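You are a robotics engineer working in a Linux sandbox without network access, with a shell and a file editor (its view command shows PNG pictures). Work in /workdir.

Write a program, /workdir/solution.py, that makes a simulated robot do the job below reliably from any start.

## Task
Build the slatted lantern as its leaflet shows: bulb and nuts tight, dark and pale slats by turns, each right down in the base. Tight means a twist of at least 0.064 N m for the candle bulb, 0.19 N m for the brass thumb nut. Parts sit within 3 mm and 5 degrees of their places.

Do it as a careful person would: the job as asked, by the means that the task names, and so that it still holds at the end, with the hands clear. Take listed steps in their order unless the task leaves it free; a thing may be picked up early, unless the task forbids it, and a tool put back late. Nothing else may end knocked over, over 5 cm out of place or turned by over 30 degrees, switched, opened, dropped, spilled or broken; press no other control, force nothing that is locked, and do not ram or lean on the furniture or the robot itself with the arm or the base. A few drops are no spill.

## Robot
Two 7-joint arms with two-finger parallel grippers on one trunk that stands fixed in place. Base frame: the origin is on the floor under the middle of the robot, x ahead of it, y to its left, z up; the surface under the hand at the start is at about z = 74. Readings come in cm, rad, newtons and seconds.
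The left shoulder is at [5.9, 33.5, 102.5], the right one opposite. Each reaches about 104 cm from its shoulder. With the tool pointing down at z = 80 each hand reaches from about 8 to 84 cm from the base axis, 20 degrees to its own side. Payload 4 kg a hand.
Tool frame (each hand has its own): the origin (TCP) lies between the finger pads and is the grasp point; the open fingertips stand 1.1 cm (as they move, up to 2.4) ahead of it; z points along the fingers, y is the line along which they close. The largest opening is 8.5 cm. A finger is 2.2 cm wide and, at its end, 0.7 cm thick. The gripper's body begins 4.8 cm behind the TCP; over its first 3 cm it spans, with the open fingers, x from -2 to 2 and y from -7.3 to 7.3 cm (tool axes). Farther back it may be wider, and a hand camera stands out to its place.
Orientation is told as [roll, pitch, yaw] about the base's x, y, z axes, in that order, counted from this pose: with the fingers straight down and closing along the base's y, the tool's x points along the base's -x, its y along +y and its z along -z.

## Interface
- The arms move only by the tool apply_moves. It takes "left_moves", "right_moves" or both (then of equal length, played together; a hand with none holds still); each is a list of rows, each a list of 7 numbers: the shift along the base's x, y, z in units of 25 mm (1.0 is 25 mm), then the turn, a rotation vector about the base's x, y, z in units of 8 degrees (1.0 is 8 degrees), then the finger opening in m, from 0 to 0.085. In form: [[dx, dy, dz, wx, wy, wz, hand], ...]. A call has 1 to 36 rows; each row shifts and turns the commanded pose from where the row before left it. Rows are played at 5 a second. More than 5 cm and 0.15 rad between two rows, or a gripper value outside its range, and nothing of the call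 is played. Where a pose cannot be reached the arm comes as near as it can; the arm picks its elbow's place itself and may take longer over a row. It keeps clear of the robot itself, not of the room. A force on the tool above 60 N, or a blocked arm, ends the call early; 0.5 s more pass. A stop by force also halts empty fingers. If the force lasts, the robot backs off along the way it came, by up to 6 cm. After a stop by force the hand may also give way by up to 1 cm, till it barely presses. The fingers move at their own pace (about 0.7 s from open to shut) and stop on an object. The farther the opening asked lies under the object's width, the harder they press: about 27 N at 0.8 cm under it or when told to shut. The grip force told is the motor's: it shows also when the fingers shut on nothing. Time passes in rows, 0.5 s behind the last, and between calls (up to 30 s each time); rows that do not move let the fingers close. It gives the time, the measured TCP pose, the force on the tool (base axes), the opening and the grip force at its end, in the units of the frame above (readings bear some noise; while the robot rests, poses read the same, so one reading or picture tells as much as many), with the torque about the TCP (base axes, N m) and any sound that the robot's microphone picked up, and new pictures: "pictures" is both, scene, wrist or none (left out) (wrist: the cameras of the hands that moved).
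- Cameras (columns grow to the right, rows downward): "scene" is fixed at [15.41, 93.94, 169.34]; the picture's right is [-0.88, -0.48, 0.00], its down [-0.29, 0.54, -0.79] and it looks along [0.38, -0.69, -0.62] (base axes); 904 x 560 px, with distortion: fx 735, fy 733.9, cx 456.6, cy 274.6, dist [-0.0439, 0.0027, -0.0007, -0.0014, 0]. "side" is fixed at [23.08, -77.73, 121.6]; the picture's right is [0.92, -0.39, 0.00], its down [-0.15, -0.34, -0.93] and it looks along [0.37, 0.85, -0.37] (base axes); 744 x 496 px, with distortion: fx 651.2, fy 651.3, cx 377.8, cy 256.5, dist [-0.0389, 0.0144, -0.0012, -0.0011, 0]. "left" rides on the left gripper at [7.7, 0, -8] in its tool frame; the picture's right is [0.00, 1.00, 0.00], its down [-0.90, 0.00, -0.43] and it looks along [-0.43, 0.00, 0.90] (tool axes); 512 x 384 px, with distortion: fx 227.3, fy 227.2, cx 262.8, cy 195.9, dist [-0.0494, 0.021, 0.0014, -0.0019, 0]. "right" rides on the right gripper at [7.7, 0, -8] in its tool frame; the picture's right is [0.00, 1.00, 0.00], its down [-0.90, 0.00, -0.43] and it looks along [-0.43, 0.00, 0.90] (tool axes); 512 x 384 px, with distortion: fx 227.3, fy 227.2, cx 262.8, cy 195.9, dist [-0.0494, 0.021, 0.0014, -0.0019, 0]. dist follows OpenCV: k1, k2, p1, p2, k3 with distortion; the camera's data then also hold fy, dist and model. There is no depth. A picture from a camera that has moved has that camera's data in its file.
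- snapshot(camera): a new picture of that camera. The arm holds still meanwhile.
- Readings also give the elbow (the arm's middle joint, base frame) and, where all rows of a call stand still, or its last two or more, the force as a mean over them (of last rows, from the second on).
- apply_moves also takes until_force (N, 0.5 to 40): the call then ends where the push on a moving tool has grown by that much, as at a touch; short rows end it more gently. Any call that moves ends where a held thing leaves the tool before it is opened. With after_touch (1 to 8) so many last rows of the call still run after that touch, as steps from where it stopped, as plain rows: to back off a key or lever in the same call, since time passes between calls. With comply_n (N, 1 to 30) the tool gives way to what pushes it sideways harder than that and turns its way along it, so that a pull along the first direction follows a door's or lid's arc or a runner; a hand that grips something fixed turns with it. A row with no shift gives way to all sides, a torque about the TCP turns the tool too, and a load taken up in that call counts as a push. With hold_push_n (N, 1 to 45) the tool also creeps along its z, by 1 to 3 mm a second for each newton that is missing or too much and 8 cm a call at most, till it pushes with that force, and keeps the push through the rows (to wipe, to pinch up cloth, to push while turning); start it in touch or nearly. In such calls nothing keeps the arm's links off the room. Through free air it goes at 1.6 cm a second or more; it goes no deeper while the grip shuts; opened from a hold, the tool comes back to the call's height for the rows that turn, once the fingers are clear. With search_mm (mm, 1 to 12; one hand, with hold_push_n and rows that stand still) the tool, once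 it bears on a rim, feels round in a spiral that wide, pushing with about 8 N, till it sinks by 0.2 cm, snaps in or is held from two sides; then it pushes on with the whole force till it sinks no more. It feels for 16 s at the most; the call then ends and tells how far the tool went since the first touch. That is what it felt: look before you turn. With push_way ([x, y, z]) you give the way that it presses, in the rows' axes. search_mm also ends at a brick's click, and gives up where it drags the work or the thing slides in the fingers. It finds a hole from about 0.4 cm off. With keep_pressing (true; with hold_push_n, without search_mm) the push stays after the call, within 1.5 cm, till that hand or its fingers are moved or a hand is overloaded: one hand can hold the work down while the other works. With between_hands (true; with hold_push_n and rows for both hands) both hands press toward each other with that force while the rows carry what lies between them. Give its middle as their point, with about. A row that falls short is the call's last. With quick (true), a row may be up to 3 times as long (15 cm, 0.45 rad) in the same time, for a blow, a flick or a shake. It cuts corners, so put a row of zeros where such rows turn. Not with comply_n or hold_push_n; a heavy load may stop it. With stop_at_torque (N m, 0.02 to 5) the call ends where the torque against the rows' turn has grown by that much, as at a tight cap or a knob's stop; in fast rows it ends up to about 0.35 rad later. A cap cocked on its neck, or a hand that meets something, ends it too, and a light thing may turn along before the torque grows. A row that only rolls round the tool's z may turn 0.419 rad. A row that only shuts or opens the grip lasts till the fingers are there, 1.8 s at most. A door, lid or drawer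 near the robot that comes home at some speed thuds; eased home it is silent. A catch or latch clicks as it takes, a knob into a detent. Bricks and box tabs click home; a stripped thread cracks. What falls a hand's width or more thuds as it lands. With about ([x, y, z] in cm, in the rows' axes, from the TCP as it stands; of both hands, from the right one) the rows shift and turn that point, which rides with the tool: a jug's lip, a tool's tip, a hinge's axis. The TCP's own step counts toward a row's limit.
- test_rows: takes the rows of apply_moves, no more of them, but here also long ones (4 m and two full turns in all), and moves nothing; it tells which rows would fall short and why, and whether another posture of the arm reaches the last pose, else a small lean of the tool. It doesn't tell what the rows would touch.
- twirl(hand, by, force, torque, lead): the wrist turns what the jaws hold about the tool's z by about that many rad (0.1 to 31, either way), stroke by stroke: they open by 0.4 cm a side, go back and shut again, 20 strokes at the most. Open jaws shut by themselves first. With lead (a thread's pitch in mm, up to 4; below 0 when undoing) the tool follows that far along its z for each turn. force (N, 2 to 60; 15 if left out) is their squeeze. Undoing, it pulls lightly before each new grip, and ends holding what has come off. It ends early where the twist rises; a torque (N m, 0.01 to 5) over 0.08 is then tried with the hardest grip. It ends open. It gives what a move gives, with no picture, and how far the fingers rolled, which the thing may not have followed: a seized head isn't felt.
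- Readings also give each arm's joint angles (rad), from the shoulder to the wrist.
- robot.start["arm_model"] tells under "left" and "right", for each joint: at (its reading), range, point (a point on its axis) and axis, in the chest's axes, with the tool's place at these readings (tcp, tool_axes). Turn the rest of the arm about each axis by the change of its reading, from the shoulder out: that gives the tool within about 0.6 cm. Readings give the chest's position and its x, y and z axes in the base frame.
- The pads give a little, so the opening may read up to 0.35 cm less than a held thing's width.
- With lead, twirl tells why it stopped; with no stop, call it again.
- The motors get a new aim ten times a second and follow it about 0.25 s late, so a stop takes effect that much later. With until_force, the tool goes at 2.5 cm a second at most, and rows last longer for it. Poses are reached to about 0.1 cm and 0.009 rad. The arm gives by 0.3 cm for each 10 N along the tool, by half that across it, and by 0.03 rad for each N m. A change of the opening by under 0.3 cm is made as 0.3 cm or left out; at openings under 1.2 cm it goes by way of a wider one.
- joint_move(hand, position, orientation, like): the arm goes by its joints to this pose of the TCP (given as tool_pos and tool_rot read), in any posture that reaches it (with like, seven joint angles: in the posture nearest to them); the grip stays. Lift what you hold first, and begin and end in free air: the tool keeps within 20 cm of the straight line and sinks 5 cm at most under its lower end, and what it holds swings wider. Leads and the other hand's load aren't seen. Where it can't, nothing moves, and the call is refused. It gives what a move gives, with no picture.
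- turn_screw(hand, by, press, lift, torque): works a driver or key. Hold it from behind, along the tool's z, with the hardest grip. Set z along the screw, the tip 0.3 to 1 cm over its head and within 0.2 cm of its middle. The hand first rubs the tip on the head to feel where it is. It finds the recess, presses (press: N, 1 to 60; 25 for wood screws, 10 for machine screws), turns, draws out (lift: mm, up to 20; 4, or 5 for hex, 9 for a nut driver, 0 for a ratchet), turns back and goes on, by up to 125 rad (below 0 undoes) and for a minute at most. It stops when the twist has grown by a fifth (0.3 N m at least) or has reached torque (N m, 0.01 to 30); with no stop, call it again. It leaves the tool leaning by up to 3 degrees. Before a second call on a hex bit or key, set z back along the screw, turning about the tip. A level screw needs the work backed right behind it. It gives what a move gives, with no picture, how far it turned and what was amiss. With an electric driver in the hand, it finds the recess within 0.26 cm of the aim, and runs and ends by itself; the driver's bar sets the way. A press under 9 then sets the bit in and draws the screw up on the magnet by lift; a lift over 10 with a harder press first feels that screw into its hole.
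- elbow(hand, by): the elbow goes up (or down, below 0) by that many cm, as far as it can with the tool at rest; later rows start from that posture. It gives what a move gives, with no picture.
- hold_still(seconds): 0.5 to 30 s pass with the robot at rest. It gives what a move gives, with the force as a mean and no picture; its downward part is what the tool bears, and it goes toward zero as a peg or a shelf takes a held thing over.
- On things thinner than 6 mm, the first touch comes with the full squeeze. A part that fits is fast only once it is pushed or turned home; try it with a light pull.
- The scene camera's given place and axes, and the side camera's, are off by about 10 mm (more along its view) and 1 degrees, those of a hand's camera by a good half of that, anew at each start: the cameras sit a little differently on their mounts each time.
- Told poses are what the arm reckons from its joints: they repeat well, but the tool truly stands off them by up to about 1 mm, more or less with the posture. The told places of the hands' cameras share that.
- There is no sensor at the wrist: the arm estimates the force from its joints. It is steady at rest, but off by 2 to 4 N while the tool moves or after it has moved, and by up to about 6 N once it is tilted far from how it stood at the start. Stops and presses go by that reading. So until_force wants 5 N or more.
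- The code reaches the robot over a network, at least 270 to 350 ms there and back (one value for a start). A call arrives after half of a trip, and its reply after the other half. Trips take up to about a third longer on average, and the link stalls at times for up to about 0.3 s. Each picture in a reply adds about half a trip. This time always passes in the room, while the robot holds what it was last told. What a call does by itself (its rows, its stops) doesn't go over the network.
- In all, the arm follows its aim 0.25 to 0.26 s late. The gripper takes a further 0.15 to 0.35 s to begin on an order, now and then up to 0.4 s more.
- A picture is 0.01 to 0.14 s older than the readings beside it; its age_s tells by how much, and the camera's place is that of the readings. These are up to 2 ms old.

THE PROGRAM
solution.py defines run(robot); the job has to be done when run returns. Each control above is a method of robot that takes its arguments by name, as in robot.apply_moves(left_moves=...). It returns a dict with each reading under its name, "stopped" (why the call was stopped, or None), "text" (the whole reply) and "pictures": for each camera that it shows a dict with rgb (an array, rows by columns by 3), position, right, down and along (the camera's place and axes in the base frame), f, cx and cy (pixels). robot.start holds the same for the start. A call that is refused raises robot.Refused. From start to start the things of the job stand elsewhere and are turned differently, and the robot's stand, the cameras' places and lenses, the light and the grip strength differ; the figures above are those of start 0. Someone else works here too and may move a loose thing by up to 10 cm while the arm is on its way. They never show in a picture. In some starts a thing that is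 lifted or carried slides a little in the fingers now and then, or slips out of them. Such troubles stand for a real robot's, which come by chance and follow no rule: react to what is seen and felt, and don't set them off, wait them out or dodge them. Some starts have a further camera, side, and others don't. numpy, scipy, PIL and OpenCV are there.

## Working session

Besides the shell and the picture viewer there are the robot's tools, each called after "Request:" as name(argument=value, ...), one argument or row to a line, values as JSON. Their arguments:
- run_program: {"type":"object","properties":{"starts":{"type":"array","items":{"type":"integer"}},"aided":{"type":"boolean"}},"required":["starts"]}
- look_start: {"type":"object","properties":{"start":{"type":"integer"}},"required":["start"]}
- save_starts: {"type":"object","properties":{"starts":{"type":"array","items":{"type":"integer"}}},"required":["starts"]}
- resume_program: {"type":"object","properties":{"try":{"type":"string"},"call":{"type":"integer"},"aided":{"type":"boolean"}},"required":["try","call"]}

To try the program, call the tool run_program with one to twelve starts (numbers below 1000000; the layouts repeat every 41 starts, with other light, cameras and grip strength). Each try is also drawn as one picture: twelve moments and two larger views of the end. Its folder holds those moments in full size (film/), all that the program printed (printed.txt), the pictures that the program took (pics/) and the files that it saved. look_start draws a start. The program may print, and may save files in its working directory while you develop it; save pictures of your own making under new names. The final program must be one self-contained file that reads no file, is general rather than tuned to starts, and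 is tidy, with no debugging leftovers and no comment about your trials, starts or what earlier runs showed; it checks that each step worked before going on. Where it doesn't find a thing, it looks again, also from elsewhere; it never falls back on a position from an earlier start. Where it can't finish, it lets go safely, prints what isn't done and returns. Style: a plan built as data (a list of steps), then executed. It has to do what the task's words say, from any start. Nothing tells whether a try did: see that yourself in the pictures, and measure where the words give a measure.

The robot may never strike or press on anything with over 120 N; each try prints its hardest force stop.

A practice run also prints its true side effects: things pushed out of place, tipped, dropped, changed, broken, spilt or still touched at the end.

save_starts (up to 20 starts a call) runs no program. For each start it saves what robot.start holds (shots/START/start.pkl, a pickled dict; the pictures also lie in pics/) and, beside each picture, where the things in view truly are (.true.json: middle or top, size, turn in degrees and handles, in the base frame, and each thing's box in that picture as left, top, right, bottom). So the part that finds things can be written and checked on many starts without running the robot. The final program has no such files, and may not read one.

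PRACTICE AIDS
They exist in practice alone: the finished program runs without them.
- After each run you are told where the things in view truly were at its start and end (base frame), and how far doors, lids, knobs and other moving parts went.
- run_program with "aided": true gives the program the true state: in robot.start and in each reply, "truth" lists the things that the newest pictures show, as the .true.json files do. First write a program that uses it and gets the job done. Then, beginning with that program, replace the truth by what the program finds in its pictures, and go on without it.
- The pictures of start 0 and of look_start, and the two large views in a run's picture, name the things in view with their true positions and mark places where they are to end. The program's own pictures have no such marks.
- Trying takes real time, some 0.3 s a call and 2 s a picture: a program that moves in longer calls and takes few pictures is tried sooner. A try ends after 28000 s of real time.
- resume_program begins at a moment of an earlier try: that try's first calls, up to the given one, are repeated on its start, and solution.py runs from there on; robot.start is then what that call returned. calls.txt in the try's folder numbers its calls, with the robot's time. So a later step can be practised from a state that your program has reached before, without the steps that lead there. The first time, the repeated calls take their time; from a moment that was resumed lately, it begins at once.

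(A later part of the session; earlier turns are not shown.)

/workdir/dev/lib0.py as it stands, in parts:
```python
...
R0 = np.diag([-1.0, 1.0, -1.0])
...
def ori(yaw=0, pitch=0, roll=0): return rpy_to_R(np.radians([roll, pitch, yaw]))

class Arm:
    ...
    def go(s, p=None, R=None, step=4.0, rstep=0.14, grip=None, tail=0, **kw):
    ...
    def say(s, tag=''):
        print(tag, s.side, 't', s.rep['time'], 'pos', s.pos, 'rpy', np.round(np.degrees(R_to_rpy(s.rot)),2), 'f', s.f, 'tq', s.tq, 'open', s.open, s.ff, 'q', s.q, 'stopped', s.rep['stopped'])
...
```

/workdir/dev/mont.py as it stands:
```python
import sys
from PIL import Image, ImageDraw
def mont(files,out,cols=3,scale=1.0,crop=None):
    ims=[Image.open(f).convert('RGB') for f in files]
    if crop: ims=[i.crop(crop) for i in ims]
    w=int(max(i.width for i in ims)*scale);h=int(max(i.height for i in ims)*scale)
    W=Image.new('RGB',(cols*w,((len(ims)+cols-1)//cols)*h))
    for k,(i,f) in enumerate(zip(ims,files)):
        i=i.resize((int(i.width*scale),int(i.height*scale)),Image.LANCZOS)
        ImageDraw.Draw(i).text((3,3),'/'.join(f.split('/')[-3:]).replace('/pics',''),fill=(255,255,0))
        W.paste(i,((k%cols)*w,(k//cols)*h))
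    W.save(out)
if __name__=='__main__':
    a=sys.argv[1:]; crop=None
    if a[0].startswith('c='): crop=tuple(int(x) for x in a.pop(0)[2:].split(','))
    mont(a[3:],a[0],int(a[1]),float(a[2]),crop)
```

View /workdir/v/a.png

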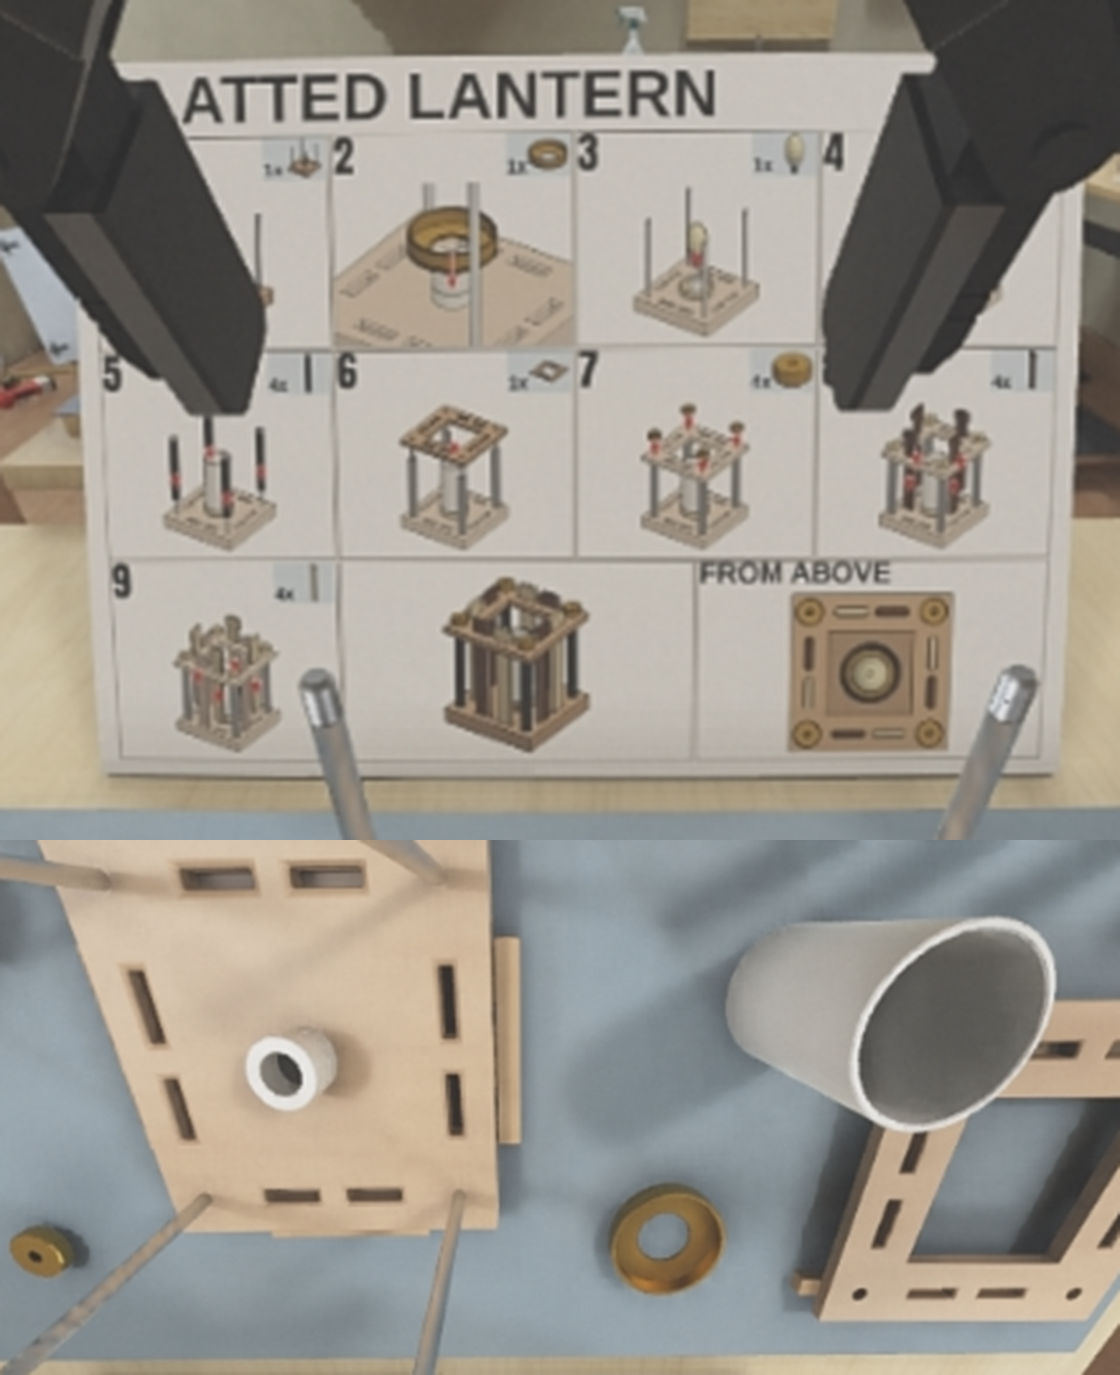

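```bash
cd /workdir/dev; cat > cam.py <<'E'
import json, numpy as np, cv2
from PIL import Image
from scipy.spatial.transform import Rotation as Rot
class Cam:
    def __init__(s, d, rgb=None, delta=None):
        s.d=d; s.rgb=rgb if rgb is not None else d.get('rgb')
        s.p0=np.array(d['position'],float); M=np.array([d['right'],d['down'],d['along']],float).T
        u,_,v=np.linalg.svd(M); s.R0=u@v
        s.fx=d['f']; s.fy=d.get('fy',d['f']); s.cx=d['cx']; s.cy=d['cy']; s.dist=np.array(d.get('dist',np.zeros(5)),float)
        s.K=np.array([[s.fx,0,s.cx],[0,s.fy,s.cy],[0,0,1]])
        s.set(np.zeros(6) if delta is None else delta)
    def set(s,dl):
        s.p=s.p0+s.R0@dl[:3]; s.R=s.R0@Rot.from_rotvec(dl[3:6]).as_matrix(); return s
    def proj(s,P):
        q=(np.asarray(P,float)-s.p)@s.R; x=q[...,0]/q[...,2]; y=q[...,1]/q[...,2]
        k1,k2,p1,p2,k3=s.dist; r2=x*x+y*y; f=1+r2*(k1+r2*(k2+r2*k3))
        return np.stack([s.fx*(x*f+2*p1*x*y+p2*(r2+2*x*x))+s.cx, s.fy*(y*f+p1*(r2+2*y*y)+2*p2*x*y)+s.cy],-1)
    def ray(s,uv):
        uv=np.asarray(uv,float); n=cv2.undistortPointsIter(uv.reshape(-1,1,2),s.K,s.dist,None,None,(3,30,1e-9)).reshape(-1,2)
        d=np.c_[n,np.ones(len(n))]@s.R.T
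        return (d/np.linalg.norm(d,axis=1,keepdims=True)).reshape(uv.shape[:-1]+(3,))
    def plane(s,uv,z):
        d=s.ray(uv); return s.p+d*((z-s.p[2])/d[...,2])[...,None]
    def rect(s,o,a,b,w,h,res):
        u,v=np.meshgrid(np.arange(int(w/res))*res,np.arange(int(h/res))*res)
        P=np.array(o,float)+u[...,None]*np.array(a,float)+v[...,None]*np.array(b,float)
        uv=s.proj(P).astype(np.float32)
        return cv2.remap(s.rgb,uv[...,0],uv[...,1],cv2.INTER_CUBIC)
def load(f,delta=None):
    f=f.replace('.png','').replace('.json','')
    return Cam(json.load(open(f+'.json')),np.array(Image.open(f+'.png').convert('RGB')),delta)
def tri(cams,uvs):
    A=np.zeros((3,3));b=np.zeros(3)
    for c,uv in zip(cams,uvs):
        d=c.ray(np.array(uv,float)); M=np.eye(3)-np.outer(d,d); A+=M; b+=M@c.p
    return np.linalg.solve(A,b)
E
cat > e2.py <<'E'
def run(robot):
    L = Arm(robot,'left'); R = Arm(robot,'right')
    def visit(A,p,o,safe=100,cam=None,grip=None):
        A.go([A.p[0],A.p[1],max(A.p[2],safe)])
        A.go([p[0],p[1],max(p[2],safe)],o)
        A.go(p,o,tail=2,grip=grip); A.say(); robot.snapshot(camera=A.side)
        if cam: robot.snapshot(camera=cam)
    R.go([45,-40,108])
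    for p,o in [((64,4,98),ori(0,0)),((58,4,98),ori(0,0)),((62,8,98),ori(45,0)),((62,8,98),ori(90,0)),((62,2,98),ori(-45,0)),((62,0,98),ori(-90,0)),((66,6,98),ori(0,-15,15)),((62,0,98),ori(0,-15,-20)),((55,3,98),ori(0,15,0))]:
        visit(L,p,o,98)
    visit(L,(70,33,86),ori(0,-10),98)
    visit(L,(74,33,83),ori(0,-10),86)
    visit(L,(76,17,80),ori(45,0),98)
    visit(L,(58.5,34.5,91),ori(0,0),98)
    visit(L,(56,15,78),ori(0,-10),98)
    L.go([L.p[0],L.p[1],100])
    for y,g in [(0,8.5),(90,8.5),(90,3),(0,0)]:
        visit(L,(45,25,95),ori(y,0),95,'side',g)
    L.go([45,40,108],ori())
    for p,o in [((60,-5,98),ori(0,0)),((60,-10,98),ori(-90,0)),((60,-5,98),ori(70,0)),((60,-5,98),ori(0,-20,15)),((55,-5,98),ori(0,15,-15))]:
        visit(R,p,o,98)
    visit(R,(61.5,-13.5,87),ori(0,0),100,grip=4)
    visit(R,(48,-28,90),ori(0,-50),100,grip=8.5)
    visit(R,(56,-26,97),ori(0,0),100)
    R.go([R.p[0],R.p[1],105])
E
cat lib0.py e2.py > ../solution.py
```

```text
(no output)
```

Request:
run_program(
  starts=[4],
)

```text
start 4: the program ran to its end; ended at 172 s after 112 calls; force stops 0; side effects: none; picture: runs/004_start4/film.png
truly, at the start (base frame, cm): brass collar middle [76.0, 17.0, 75.9], turned -90.0 degrees; opal shade middle [65.0, 20.7, 80.7], turned 115.0 degrees; top frame middle [72.5, 33.0, 76.9], turned -90.0 degrees; corner sleeve middle [58.5, 40.0, 81.7], turned -90.0 degrees; corner sleeve middle [58.5, 34.5, 81.7], turned -90.0 degrees; corner sleeve middle [58.5, 29.0, 81.7], turned -90.0 degrees; corner sleeve middle [58.5, 23.5, 81.7], turned -90.0 degrees; dark slat middle [56.0, -21.3, 84.4], turned 0.0 degrees; pale slat middle [65.0, -26.3, 84.4], turned 0.0 degrees; dark slat middle [56.0, -31.3, 84.4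], turned 0.0 degrees; pale slat middle [56.0, -26.3, 84.4], turned 0.0 degrees; dark slat middle [65.0, -36.3, 84.4], turned 0.0 degrees; pale slat middle [65.0, -21.3, 84.4], turned 0.0 degrees; dark slat middle [65.0, -31.3, 84.4], turned 0.0 degrees; pale slat middle [56.0, -36.3, 84.4], turned 0.0 degrees; candle bulb middle [61.5, -13.5, 79.8], turned -90.0 degrees
truly, at the end (base frame, cm): brass collar middle [76.0, 17.0, 75.9], turned -90.0 degrees; opal shade middle [65.0, 20.7, 80.7], turned 115.0 degrees; top frame middle [72.5, 33.0, 76.9], turned -90.0 degrees; corner sleeve middle [58.5, 40.0, 81.7], turned -90.0 degrees; corner sleeve middle [58.5, 34.5, 81.7], turned -90.0 degrees; corner sleeve middle [58.5, 29.0, 81.7], turned -90.0 degrees; corner sleeve middle [58.5, 23.5, 81.7], turned -90.0 degrees; dark slat middle [56.0, -21.3, 84.4], turned 0.0 degrees; pale slat middle [65.0, -26.3, 84.4], turned 0.0 degrees; dark slat middle [56.0, -31.3, 84.4], turned 0.0 degrees; pale slat middle [56.0, -26.3, 84.4], turned 0.0 degrees; dark slat middle [65.0, -36.3, 84.4], turned 0.0 degrees; pale slat middle [65.0, -21.3, 84.4], turned 0.0 degrees; dark slat middle [65.0, -31.3, 84.4], turned 0.0 degrees; pale slat middle [56.0, -36.3, 84.4], turned 0.0 degrees; candle bulb middle [61.5, -13.5, 79.8], turned -90.0 degrees
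0.13] open 8.51 0.1 q [-0.623  1.052 -1.375  1.396  1.025  1.491  2.447] stopped None
 left t 82.0 pos [56.   15.08 77.96] rpy [  0.29 -10.2   -0.29] f [-0.2 -0.8 -0.9] tq [ 0.27 -0.17  0.02] open 8.51 0.1 q [-0.229  1.119 -1.143  1.703  1.328  1.087  1.785] stopped None
 left t 91.7 pos [44.97 25.06 95.03] rpy [ 0.   -0.11 -0.23] f [0.2 0.  0.6] tq [ 0.06 -0.2  -0.02] open 8.51 0.1 q [-0.637  0.84  -1.52   1.784  0.857  1.391  2.086] stopped None
 left t 98.4 pos [44.95 25.09 95.  ] rpy [ 0.29 -0.17 89.78] f [-0.3 -0.5  0. ] tq [ 0.05 -0.06  0.09] open 8.51 0.0 q [-0.548  0.574 -1.134  1.78   0.565  1.168  0.81 ] stopped None
 left t 103.6 pos [44.95 25.09 95.  ] rpy [ 0.29 -0.17 89.78] f [-0.3 -0.5  0. ] tq [ 0.04 -0.06  0.09] open 3.0 0.1 q [-0.548  0.572 -1.134  1.78   0.565  1.168  0.81 ] stopped None
 left t 110.8 pos [45.   25.08 94.96] rpy [ 0.17 -0.4  -0.4 ] f [-1.1  0.5 -0.8] tq [ 0.02 -0.22  0.  ] open 0.0 21.2 q [-0.637  0.843 -1.527  1.787  0.867  1.395  2.079] stopped None
 right t 119.0 pos [60.01 -4.93 97.95] rpy [0.11 0.   0.  ] f [-0.1 -2.2  0.1] tq [ 0.29  0.2  -0.25] open 8.51 0.0 q [ 0.211  0.876 -0.733  0.885  0.541  1.532  2.386] stopped None
 right t 125.3 pos [60.03 -9.99 97.96] rpy [ -0.11   0.11 -89.9 ] f [-1.5 -1.2  0.5] tq [ 0.11  0.01 -0.19] open 8.51 0.1 q [ 0.218  0.757 -0.412  1.005  0.279  1.428  1.007] stopped None
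 right t 133.6 pos [60.   -5.45 98.01] rpy [ 0.11 -0.11 55.18] f [ 0.5 -1.6  1.7] tq [ 0.2   0.11 -0.33] open 8.51 0.0 q [ 0.099  1.258 -1.843  0.888  1.484  1.972  3.056] stopped None
 right t 139.3 pos [60.03 -5.43 98.02] rpy [ 19.71 -15.47 -14.73] f [ 0.3 -1.7  0. ] tq [ 0.24  0.03 -0.12] open 8.51 0.0 q [-0.239  1.189 -1.778  1.506  1.463  1.445  1.595] stopped None
 right t 145.1 pos [55.   -5.44 97.96] rpy [-17.88  11.   -14.21] f [-0.2 -1.2 -0.6] tq [ 0.12 -0.04 -0.29] open 8.51 0.0 q [ 0.419  1.07  -0.698  0.487  0.63   2.046  2.206] stopped None
 right t 151.0 pos [ 61.54 -14.03  86.98] rpy [  0.     0.11 -14.61] f [ 0.2 -0.7  0.7] tq [ 0.02  0.11 -0.34] open 4.03 0.2 q [ 0.358  0.806  0.063  1.213 -0.052  1.124  2.594] stopped None
 right t 160.1 pos [ 48.03 -28.49  97.53] rpy [ 16.9  -47.9  -22.29] f [-0.2 -1.1  0.8] tq [0.02 0.11 0.04] open 8.51 0.1 q [ 0.003  0.077 -0.248  2.532  2.576  0.382  0.129] stopped None
 right t 170.4 pos [ 56.03 -25.9   97.07] rpy [ 0.    0.17 -0.11] f [-0.3 -1.4  1.1] tq [ 0.05 -0.08 -0.28] open 8.51 0.0 q [ 2.59  -0.974  1.637  1.426  0.969  1.6    2.276] stopped None
```

```bash
cd /workdir; d=$(ls -d runs/* | tail -1); cut -c1-200 $d/printed.txt; ls $d/pics/*.png | xargs -n1 basename | tr '\n' ' '
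```

```text
 left t 7.8 pos [63.99  3.97 98.01] rpy [0. 0. 0.] f [ 0.7  0.7 -0.7] tq [ 0.05  0.19 -0.07] open 8.51 0.1 q [ 0.319  0.967 -0.552  0.609  0.447  1.637  2.517] stopped None
 left t 12.2 pos [57.97  4.07 98.02] rpy [0. 0. 0.] f [ 0.   0.8 -1.4] tq [ 0.01 -0.07  0.07] open 8.51 0.1 q [ 0.269  0.808 -0.583  0.96   0.412  1.473  2.402] stopped None
 left t 17.3 pos [61.98  8.02 98.02] rpy [ 0.17  0.11 44.81] f [-0.8  0.1 -0.9] tq [-0.07 -0.15 -0.1 ] open 8.51 0.1 q [ 0.264  0.834 -0.414  0.853  0.302  1.504  1.787] stopped None
 left t 22.3 pos [62.02  8.03 98.02] rpy [ 0.23  0.11 89.9 ] f [-0.5 -0.5 -0.7] tq [ 0.02 -0.22  0.02] open 8.51 0.1 q [ 0.318  0.813 -0.255  0.859  0.182  1.489  1.063] stopped None
 left t 29.9 pos [61.99  2.08 98.04] rpy [ -0.11   0.11 -44.69] f [0.6 0.5 0.7] tq [ 0.09  0.01 -0.1 ] open 8.51 0.0 q [ 0.225  1.093 -1.253  0.663  1.031  1.766  3.058] stopped None
 left t 34.2 pos [61.92  1.91 98.01] rpy [ -0.17   0.   -49.39] f [ 0.2 -0.3  0.2] tq [-0.01 -0.16 -0.06] open 8.51 0.0 q [ 0.237  1.269 -1.868  0.663  1.607  1.99   3.063] stopped None
 left t 39.6 pos [66.02  6.   98.  ] rpy [ 15.18 -15.41  -0.  ] f [ 0.5 -1.7 -0.5] tq [0.43 0.05 0.12] open 8.51 0.0 q [ 0.248  1.129 -1.37   0.805  1.491  1.826  2.138] stopped None
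 left t 44.5 pos [6.204e+01 2.000e-02 9.796e+01] rpy [-20.05 -15.01   0.17] f [-0.7 -1.1 -1.4] tq [ 0.16 -0.25  0.17] open 8.51 0.1 q [-0.129  1.208 -1.73   1.297  1.377  1.395  1.955] stopped None
 left t 49.4 pos [55.02  3.01 97.97] rpy [ 0.11 14.9   0.29] f [-0.3  0.5  1.5] tq [ 0.03 -0.17 -0.08] open 8.51 0.1 q [ 0.195  1.178 -1.496  0.67   1.044  1.988  2.173] stopped None
 left t 55.4 pos [70.02 32.99 85.98] rpy [  0.17 -10.03   0.29] f [-0.3 -0.7 -1.1] tq [ 0.24 -0.13  0.23] open 8.51 0.1 q [-0.49   1.208 -1.346  1.206  1.264  1.368  2.461] stopped None
 left t 59.4 pos [74.03 33.01 82.92] rpy [  0.17 -10.03   0.29] f [-0.2 -1.4  0.4] tq [ 0.33 -0.04  0.1 ] open 8.51 0.2 q [-0.414  1.286 -1.316  1.035  1.297  1.361  2.55 ] stopped None
 left t 66.3 pos [76.02 16.96 79.92] rpy [-0.11  0.06 44.58] f [-0.5 -1.7 -0.5] tq [ 0.18 -0.24  0.1 ] open 8.51 0.1 q [ 0.098  1.407 -1.129  0.346  1.098  1.581  1.955] stopped None
 left t 74.5 pos [58.61 34.57 90.98] rpy [ 0.    0.   -0.23] f [-0.2 -0.7  0.4] tq [ 0.16 -0.22  0.13] open 8.51 0.1 q [-0.623  1.052 -1.375  1.396  1.025  1.491  2.447] stopped None
 left t 82.0 pos [56.   15.08 77.96] rpy [  0.29 -10.2   -0.29] f [-0.2 -0.8 -0.9] tq [ 0.27 -0.17  0.02] open 8.51 0.1 q [-0.229  1.119 -1.143  1.703  1.328  1.087  1.785] stopped None
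 left t 91.7 pos [44.97 25.06 95.03] rpy [ 0.   -0.11 -0.23] f [0.2 0.  0.6] tq [ 0.06 -0.2  -0.02] open 8.51 0.1 q [-0.637  0.84  -1.52   1.784  0.857  1.391  2.086] stopped None
 left t 98.4 pos [44.95 25.09 95.  ] rpy [ 0.29 -0.17 89.78] f [-0.3 -0.5  0. ] tq [ 0.05 -0.06  0.09] open 8.51 0.0 q [-0.548  0.574 -1.134  1.78   0.565  1.168  0.81 ] stopped None
 left t 103.6 pos [44.95 25.09 95.  ] rpy [ 0.29 -0.17 89.78] f [-0.3 -0.5  0. ] tq [ 0.04 -0.06  0.09] open 3.0 0.1 q [-0.548  0.572 -1.134  1.78   0.565  1.168  0.81 ] stopped None
 left t 110.8 pos [45.   25.08 94.96] rpy [ 0.17 -0.4  -0.4 ] f [-1.1  0.5 -0.8] tq [ 0.02 -0.22  0.  ] open 0.0 21.2 q [-0.637  0.843 -1.527  1.787  0.867  1.395  2.079] stopped None
 right t 119.0 pos [60.01 -4.93 97.95] rpy [0.11 0.   0.  ] f [-0.1 -2.2  0.1] tq [ 0.29  0.2  -0.25] open 8.51 0.0 q [ 0.211  0.876 -0.733  0.885  0.541  1.532  2.386] stopped None
 right t 125.3 pos [60.03 -9.99 97.96] rpy [ -0.11   0.11 -89.9 ] f [-1.5 -1.2  0.5] tq [ 0.11  0.01 -0.19] open 8.51 0.1 q [ 0.218  0.757 -0.412  1.005  0.279  1.428  1.007] stopped None
 right t 133.6 pos [60.   -5.45 98.01] rpy [ 0.11 -0.11 55.18] f [ 0.5 -1.6  1.7] tq [ 0.2   0.11 -0.33] open 8.51 0.0 q [ 0.099  1.258 -1.843  0.888  1.484  1.972  3.056] stopped None
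 right t 139.3 pos [60.03 -5.43 98.02] rpy [ 19.71 -15.47 -14.73] f [ 0.3 -1.7  0. ] tq [ 0.24  0.03 -0.12] open 8.51 0.0 q [-0.239  1.189 -1.778  1.506  1.463  1.445  1.595] stopped None
 right t 145.1 pos [55.   -5.44 97.96] rpy [-17.88  11.   -14.21] f [-0.2 -1.2 -0.6] tq [ 0.12 -0.04 -0.29] open 8.51 0.0 q [ 0.419  1.07  -0.698  0.487  0.63   2.046  2.206] stopped None
 right t 151.0 pos [ 61.54 -14.03  86.98] rpy [  0.     0.11 -14.61] f [ 0.2 -0.7  0.7] tq [ 0.02  0.11 -0.34] open 4.03 0.2 q [ 0.358  0.806  0.063  1.213 -0.052  1.124  2.594] stopped None
 right t 160.1 pos [ 48.03 -28.49  97.53] rpy [ 16.9  -47.9  -22.29] f [-0.2 -1.1  0.8] tq [0.02 0.11 0.04] open 8.51 0.1 q [ 0.003  0.077 -0.248  2.532  2.576  0.382  0.129] stopped None
 right t 170.4 pos [ 56.03 -25.9   97.07] rpy [ 0.    0.17 -0.11] f [-0.3 -1.4  1.1] tq [ 0.05 -0.08 -0.28] open 8.51 0.0 q [ 2.59  -0.974  1.637  1.426  0.969  1.6    2.276] stopped None
000_left.png 000_right.png 000_scene.png 000_side.png 006_left.png 011_left.png 016_left.png 021_left.png 026_left.png 031_left.png 036_left.png 040_left.png 045_left.png 050_left.png 055_left.png 060_left.png 065_left.png 070_left.png 077_left.png 078_side.png 083_left.png 084_side.png 089_left.png 090_side.png 095_left.png 096_side.png 102_right.png 107_right.png 112_right.png 117_right.png 121_right.png 126_right.png 131_right.png 136_right.png 
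```

```bash
cd /workdir; d=runs/004_start4/pics; python3 dev/mont.py v/a.png 3 1.2 $d/{006,021,050,055,060,065,070,126,131}_*.png;  python3 dev/mont.py c=250,0,650,260 v/b.png 2 2 $d/{078,084,090,096}_*.png; ls -la --time-style=full-iso $d | awk '{print $7,$9}' | grep png | sed -n '5p;6p;7p;$p'
```

```text
00:00:00.000000000 006_left.png
00:00:00.000000000 011_left.png
00:00:00.000000000 016_left.png
00:00:00.000000000 136_right.png
```

View /workdir/v/a.png

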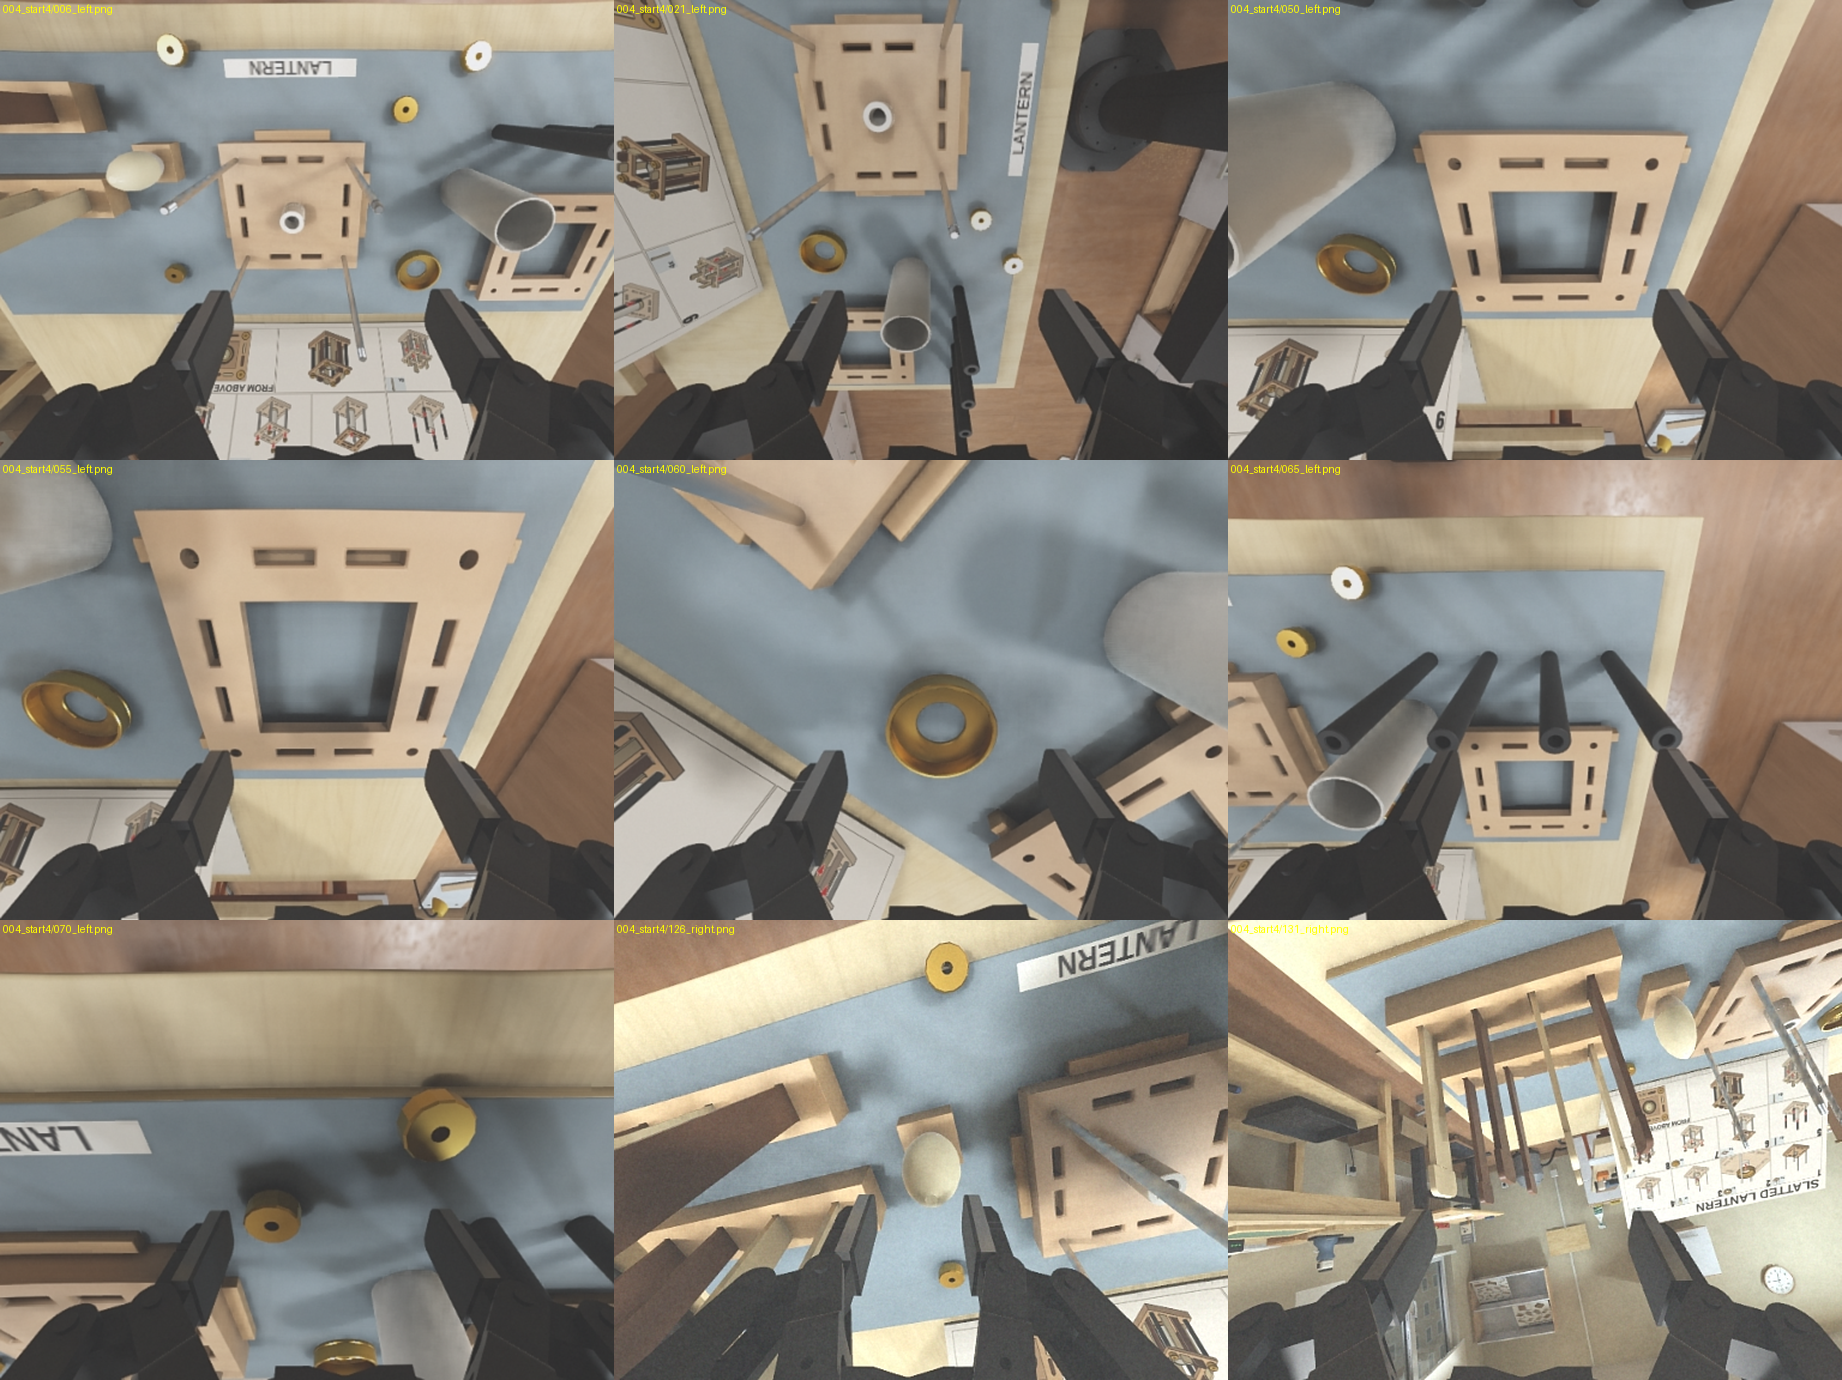

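View /workdir/v/b.png

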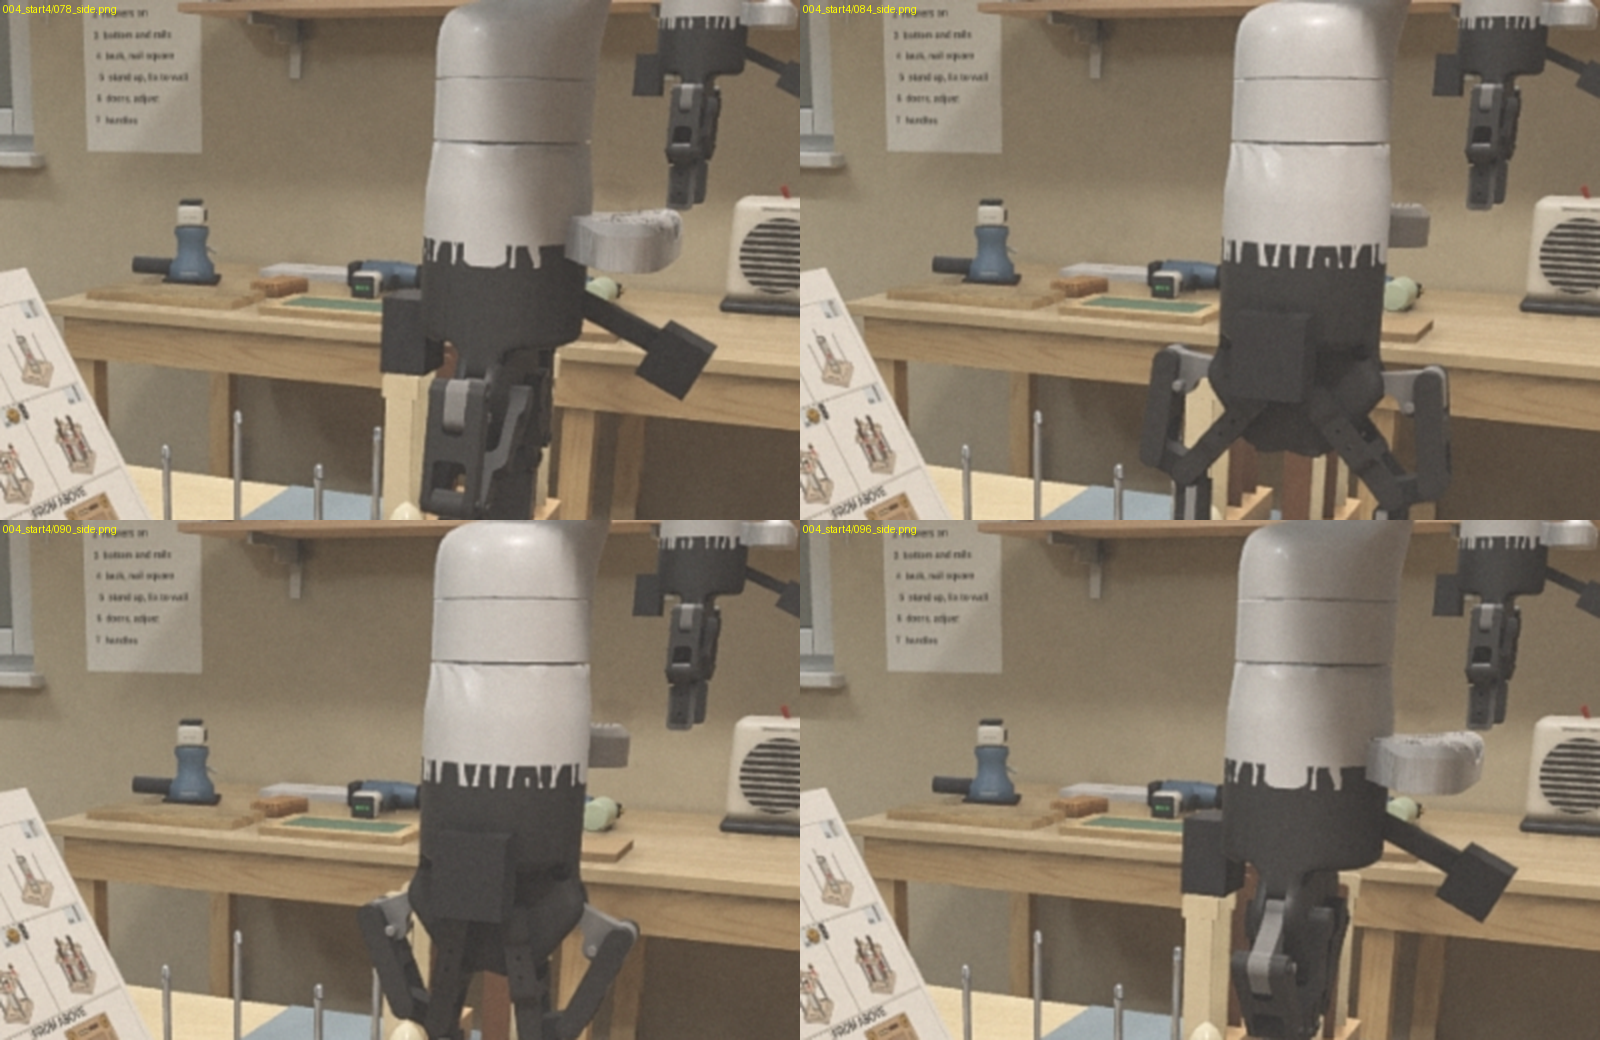

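```bash
cd /workdir/dev; cat > ba.py <<'E'
import glob,sys,itertools
from cam import *
from scipy.optimize import least_squares
def calib(files):
    cams=[load(f) for f in files]
    sift=cv2.SIFT_create(contrastThreshold=0.02)
    F=[]
    for c in cams:
        g=cv2.resize(cv2.cvtColor(c.rgb,cv2.COLOR_RGB2GRAY),None,fx=2,fy=2,interpolation=cv2.INTER_CUBIC)
        k,d=sift.detectAndCompute(g,None); F.append(((np.array([x.pt for x in k])+0.25)/2-0.5+0.0,d))
    bf=cv2.BFMatcher(); M=[]
    def epi(a,b,ua,ub):
        da=a.ray(ua);db=b.ray(ub);t=b.p-a.p
        n=np.cross(t,da);n/=np.linalg.norm(n,axis=1,keepdims=True); return (n*db).sum(1)*227
    for i,j in itertools.combinations(range(len(cams)),2):
        if np.linalg.norm(cams[i].p-cams[j].p)<3: continue
        m=[x[0] for x in bf.knnMatch(F[i][1],F[j][1],k=2) if x[0].distance<0.7*x[1].distance]
        if len(m)<8: continue
        ua=F[i][0][[x.queryIdx for x in m]];ub=F[j][0][[x.trainIdx for x in m]]
        ok=(np.linalg.norm(ua-ub,axis=1)>3)&(abs(epi(cams[i],cams[j],ua,ub))<10)
        if ok.sum()>5: M.append((i,j,ua[ok],ub[ok]))
    def res(x):
        for c in cams:c.set(x)
        return np.concatenate([epi(cams[i],cams[j],a,b) for i,j,a,b in M])
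    x=np.zeros(6)
    for s in (2,0.5,0.3): x=least_squares(res,x,loss='cauchy',f_scale=s,x_scale=[1,1,1,.02,.02,.02]).x
    r=res(x);print(len(r),np.median(abs(r)),x[:3],np.degrees(x[3:]))
    return x
if __name__=='__main__':
    for side in('left','right'):
        x=calib(sorted(glob.glob(f'../runs/00[34]_start4/pics/*_{side}.png')))
        np.save(f'd4_{side}.npy',x)
E
time python3 ba.py
python3 - <<'E'
from cam import *
from PIL import ImageDraw
dl=np.load('d4_left.npy')
def grid(c,x0,y0,w,h,z,res=0.02):
    im=Image.fromarray(c.rect((x0,y0,z),(0,1,0),(1,0,0),w,h,res)); d=ImageDraw.Draw(im)
    for k in range(int(w)+1):
        d.line([(k/res,0),(k/res,12)],fill='red'); d.text((k/res+2,12),str(y0+k),fill='red')
    for k in range(int(h)+1):
        d.line([(0,k/res),(12,k/res)],fill='red'); d.text((13,k/res),str(x0+k),fill='red')
    return im
a=grid(load('../runs/004_start4/pics/055_left',dl),64,24,18,17,77.4)
b=grid(load('../runs/004_start4/pics/021_left',dl),54,-6,18,19,77.7)
W=Image.new('RGB',(1800,950));W.paste(a,(0,0));W.paste(b,(900,0));W.save('../v/a.png')
E
```

```text
32019 0.18824171872867682 [-0.59164284 -0.06071702 -0.25571106] [-0.16600915  0.10148623  0.2416749 ]
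4168 0.2879196371422297 [ 0.49942416  0.02070057 -0.32206533] [ 0.05492288  0.06046858 -0.37171957]
real	0m23.012s
user	0m37.770s
sys	0m0.691s
```

View /workdir/v/a.png

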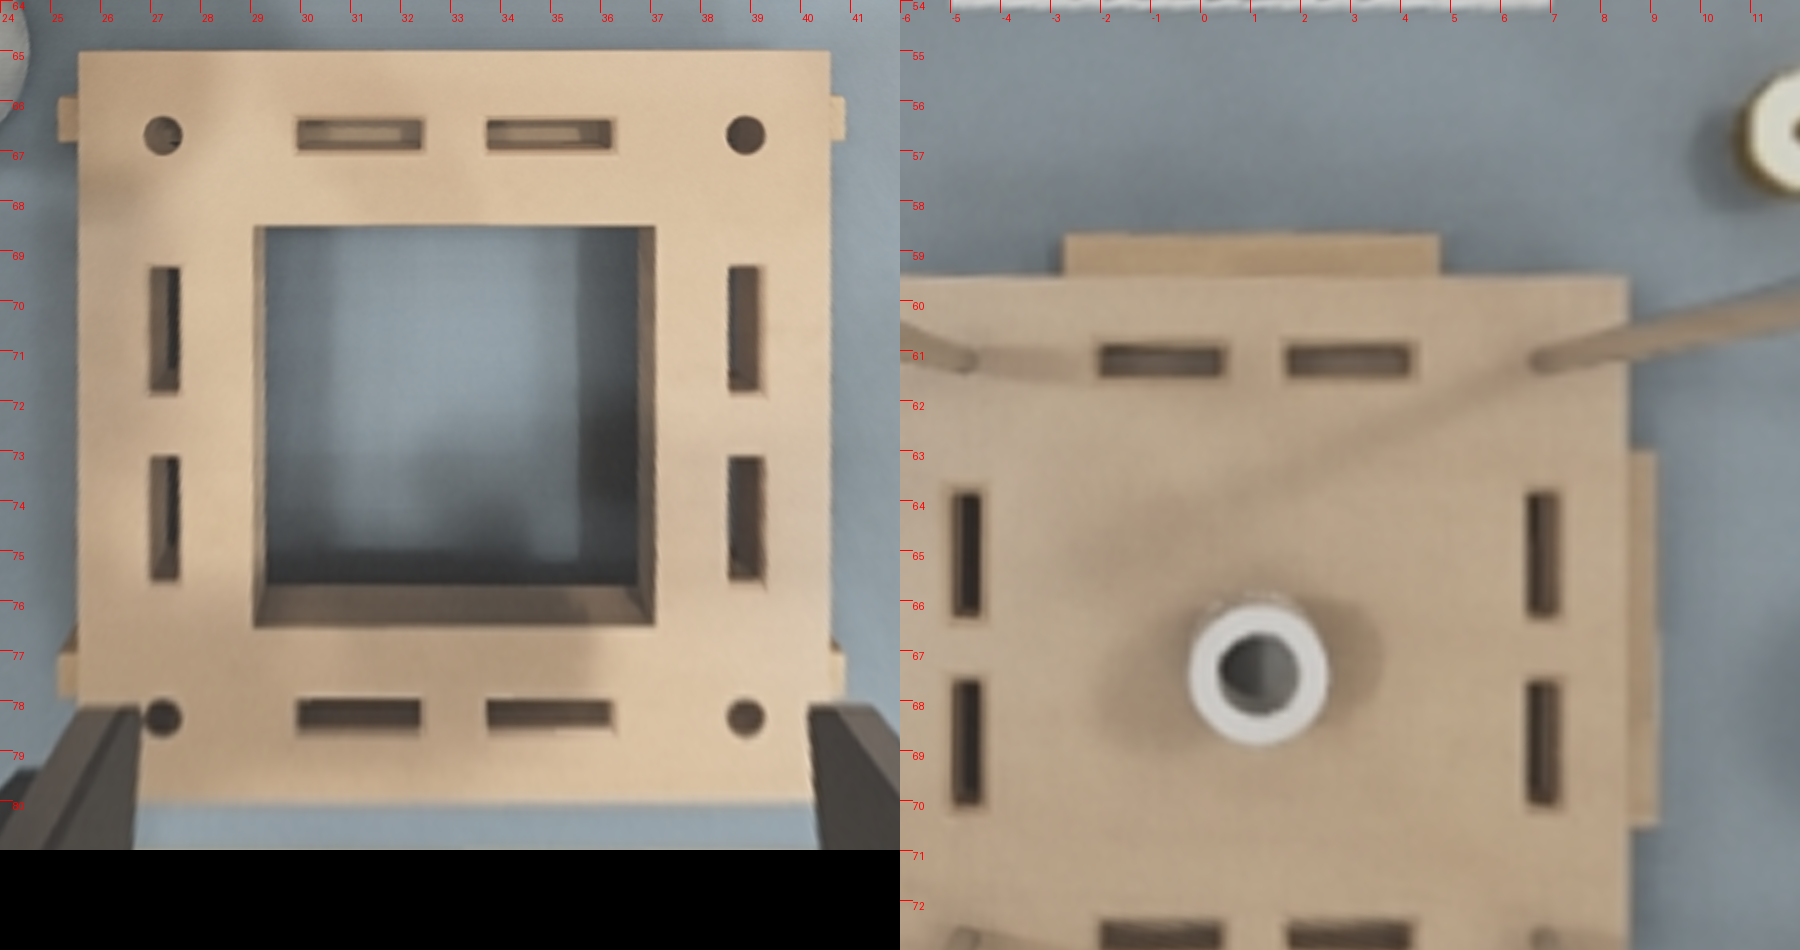

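```bash
cd /workdir/dev; cat > vt.py <<'E'
from cam import *
from PIL import ImageDraw
def grid(c,o,a,b,w,h,res=0.01,lab=None):
    o=np.array(o,float);a=np.array(a,float);b=np.array(b,float)
    im=Image.fromarray(c.rect(o,a,b,w,h,res)); d=ImageDraw.Draw(im)
    ia=np.argmax(abs(a)); ib=np.argmax(abs(b))
    for k in np.arange(0,w+.01,0.5):
        d.line([(k/res,0),(k/res,10)],fill='red')
        if k%1==0:d.text((k/res+2,10),f'{(o+a*k)[ia]:.1f}',fill='red')
    for k in np.arange(0,h+.01,0.5):
        d.line([(0,k/res),(10,k/res)],fill='red')
        if k%1==0:d.text((11,k/res),f'{(o+b*k)[ib]:.1f}',fill='red')
    return im
def top(c,x,y,z,r,res=0.01): return grid(c,(x-r,y-r,z),(0,1,0),(1,0,0),2*r,2*r,res)
def sheet(ims,out,cols):
    w=max(i.width for i in ims);h=max(i.height for i in ims)
    W=Image.new('RGB',(cols*w,((len(ims)+cols-1)//cols)*h))
    for k,i in enumerate(ims):W.paste(i,((k%cols)*w,(k//cols)*h))
    W.save(out)
E
python3 - <<'E'
from vt import *
dl=np.load('d4_left.npy'); dr=np.load('d4_right.npy')
P='../runs/004_start4/pics/'
def L(n): return load(P+f'{n:03d}_left',dl)
def Rr(n): return load(P+f'{n:03d}_right',dr)
# plane-sweep for heights
def sweep(cams,x,y,r,zs):
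    best=[]
    for z in zs:
        I=[cv2.cvtColor(c.rect((x-r,y-r,z),(0,1,0),(1,0,0),2*r,2*r,0.04),cv2.COLOR_RGB2GRAY).astype(float) for c in cams]
        I=[(i-i.mean())/i.std() for i in I]; best.append(np.mean(I,0).var())
    return zs[np.argmax(best)],max(best)
cs=[L(n) for n in (6,11,16,21,26,31,36,40)]
print('base',sweep(cs,72.8,1.0,1.0,np.arange(76.5,79,0.05)),sweep(cs,67,-4.8,1.2,np.arange(76.5,79,0.05)))
print('socket',sweep(cs,67,1.0,1.2,np.arange(78,82,0.05)))
print('label',sweep([L(6),L(11),L(21)],53.2,1.0,1.0,np.arange(74,77,0.05)))
ims=[top(L(n),67,1,80.2,2) for n in (6,21,26)]
ims+=[top(L(60),76,17,75.4,3,0.015),top(L(65),58.5,34.5,88.2,2),top(L(70),56.5,12,76.4,2)]
ims+=[grid(L(n),(72.8,y-2,95),(0,1,0),(0,0,-1),4,4) for n,y in ((6,6.8),(11,6.8),(36,6.8))]
ims+=[grid(Rr(131),(54,-36.3,94),(1,0,0),(0,0,-1),4,4),top(Rr(136),56,-26.3,93.3,2),top(L(70),56.5,12,76.4,4,0.02)]
sheet(ims,'../v/a.png',4)
E
```

```text
base (np.float64(77.54999999999994), np.float64(0.9862024255444678)) (np.float64(77.59999999999994), np.float64(0.9875054760942236))
socket (np.float64(80.64999999999985), np.float64(0.9745035668418139))
label (np.float64(75.29999999999993), np.float64(0.9759704596048727))
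```

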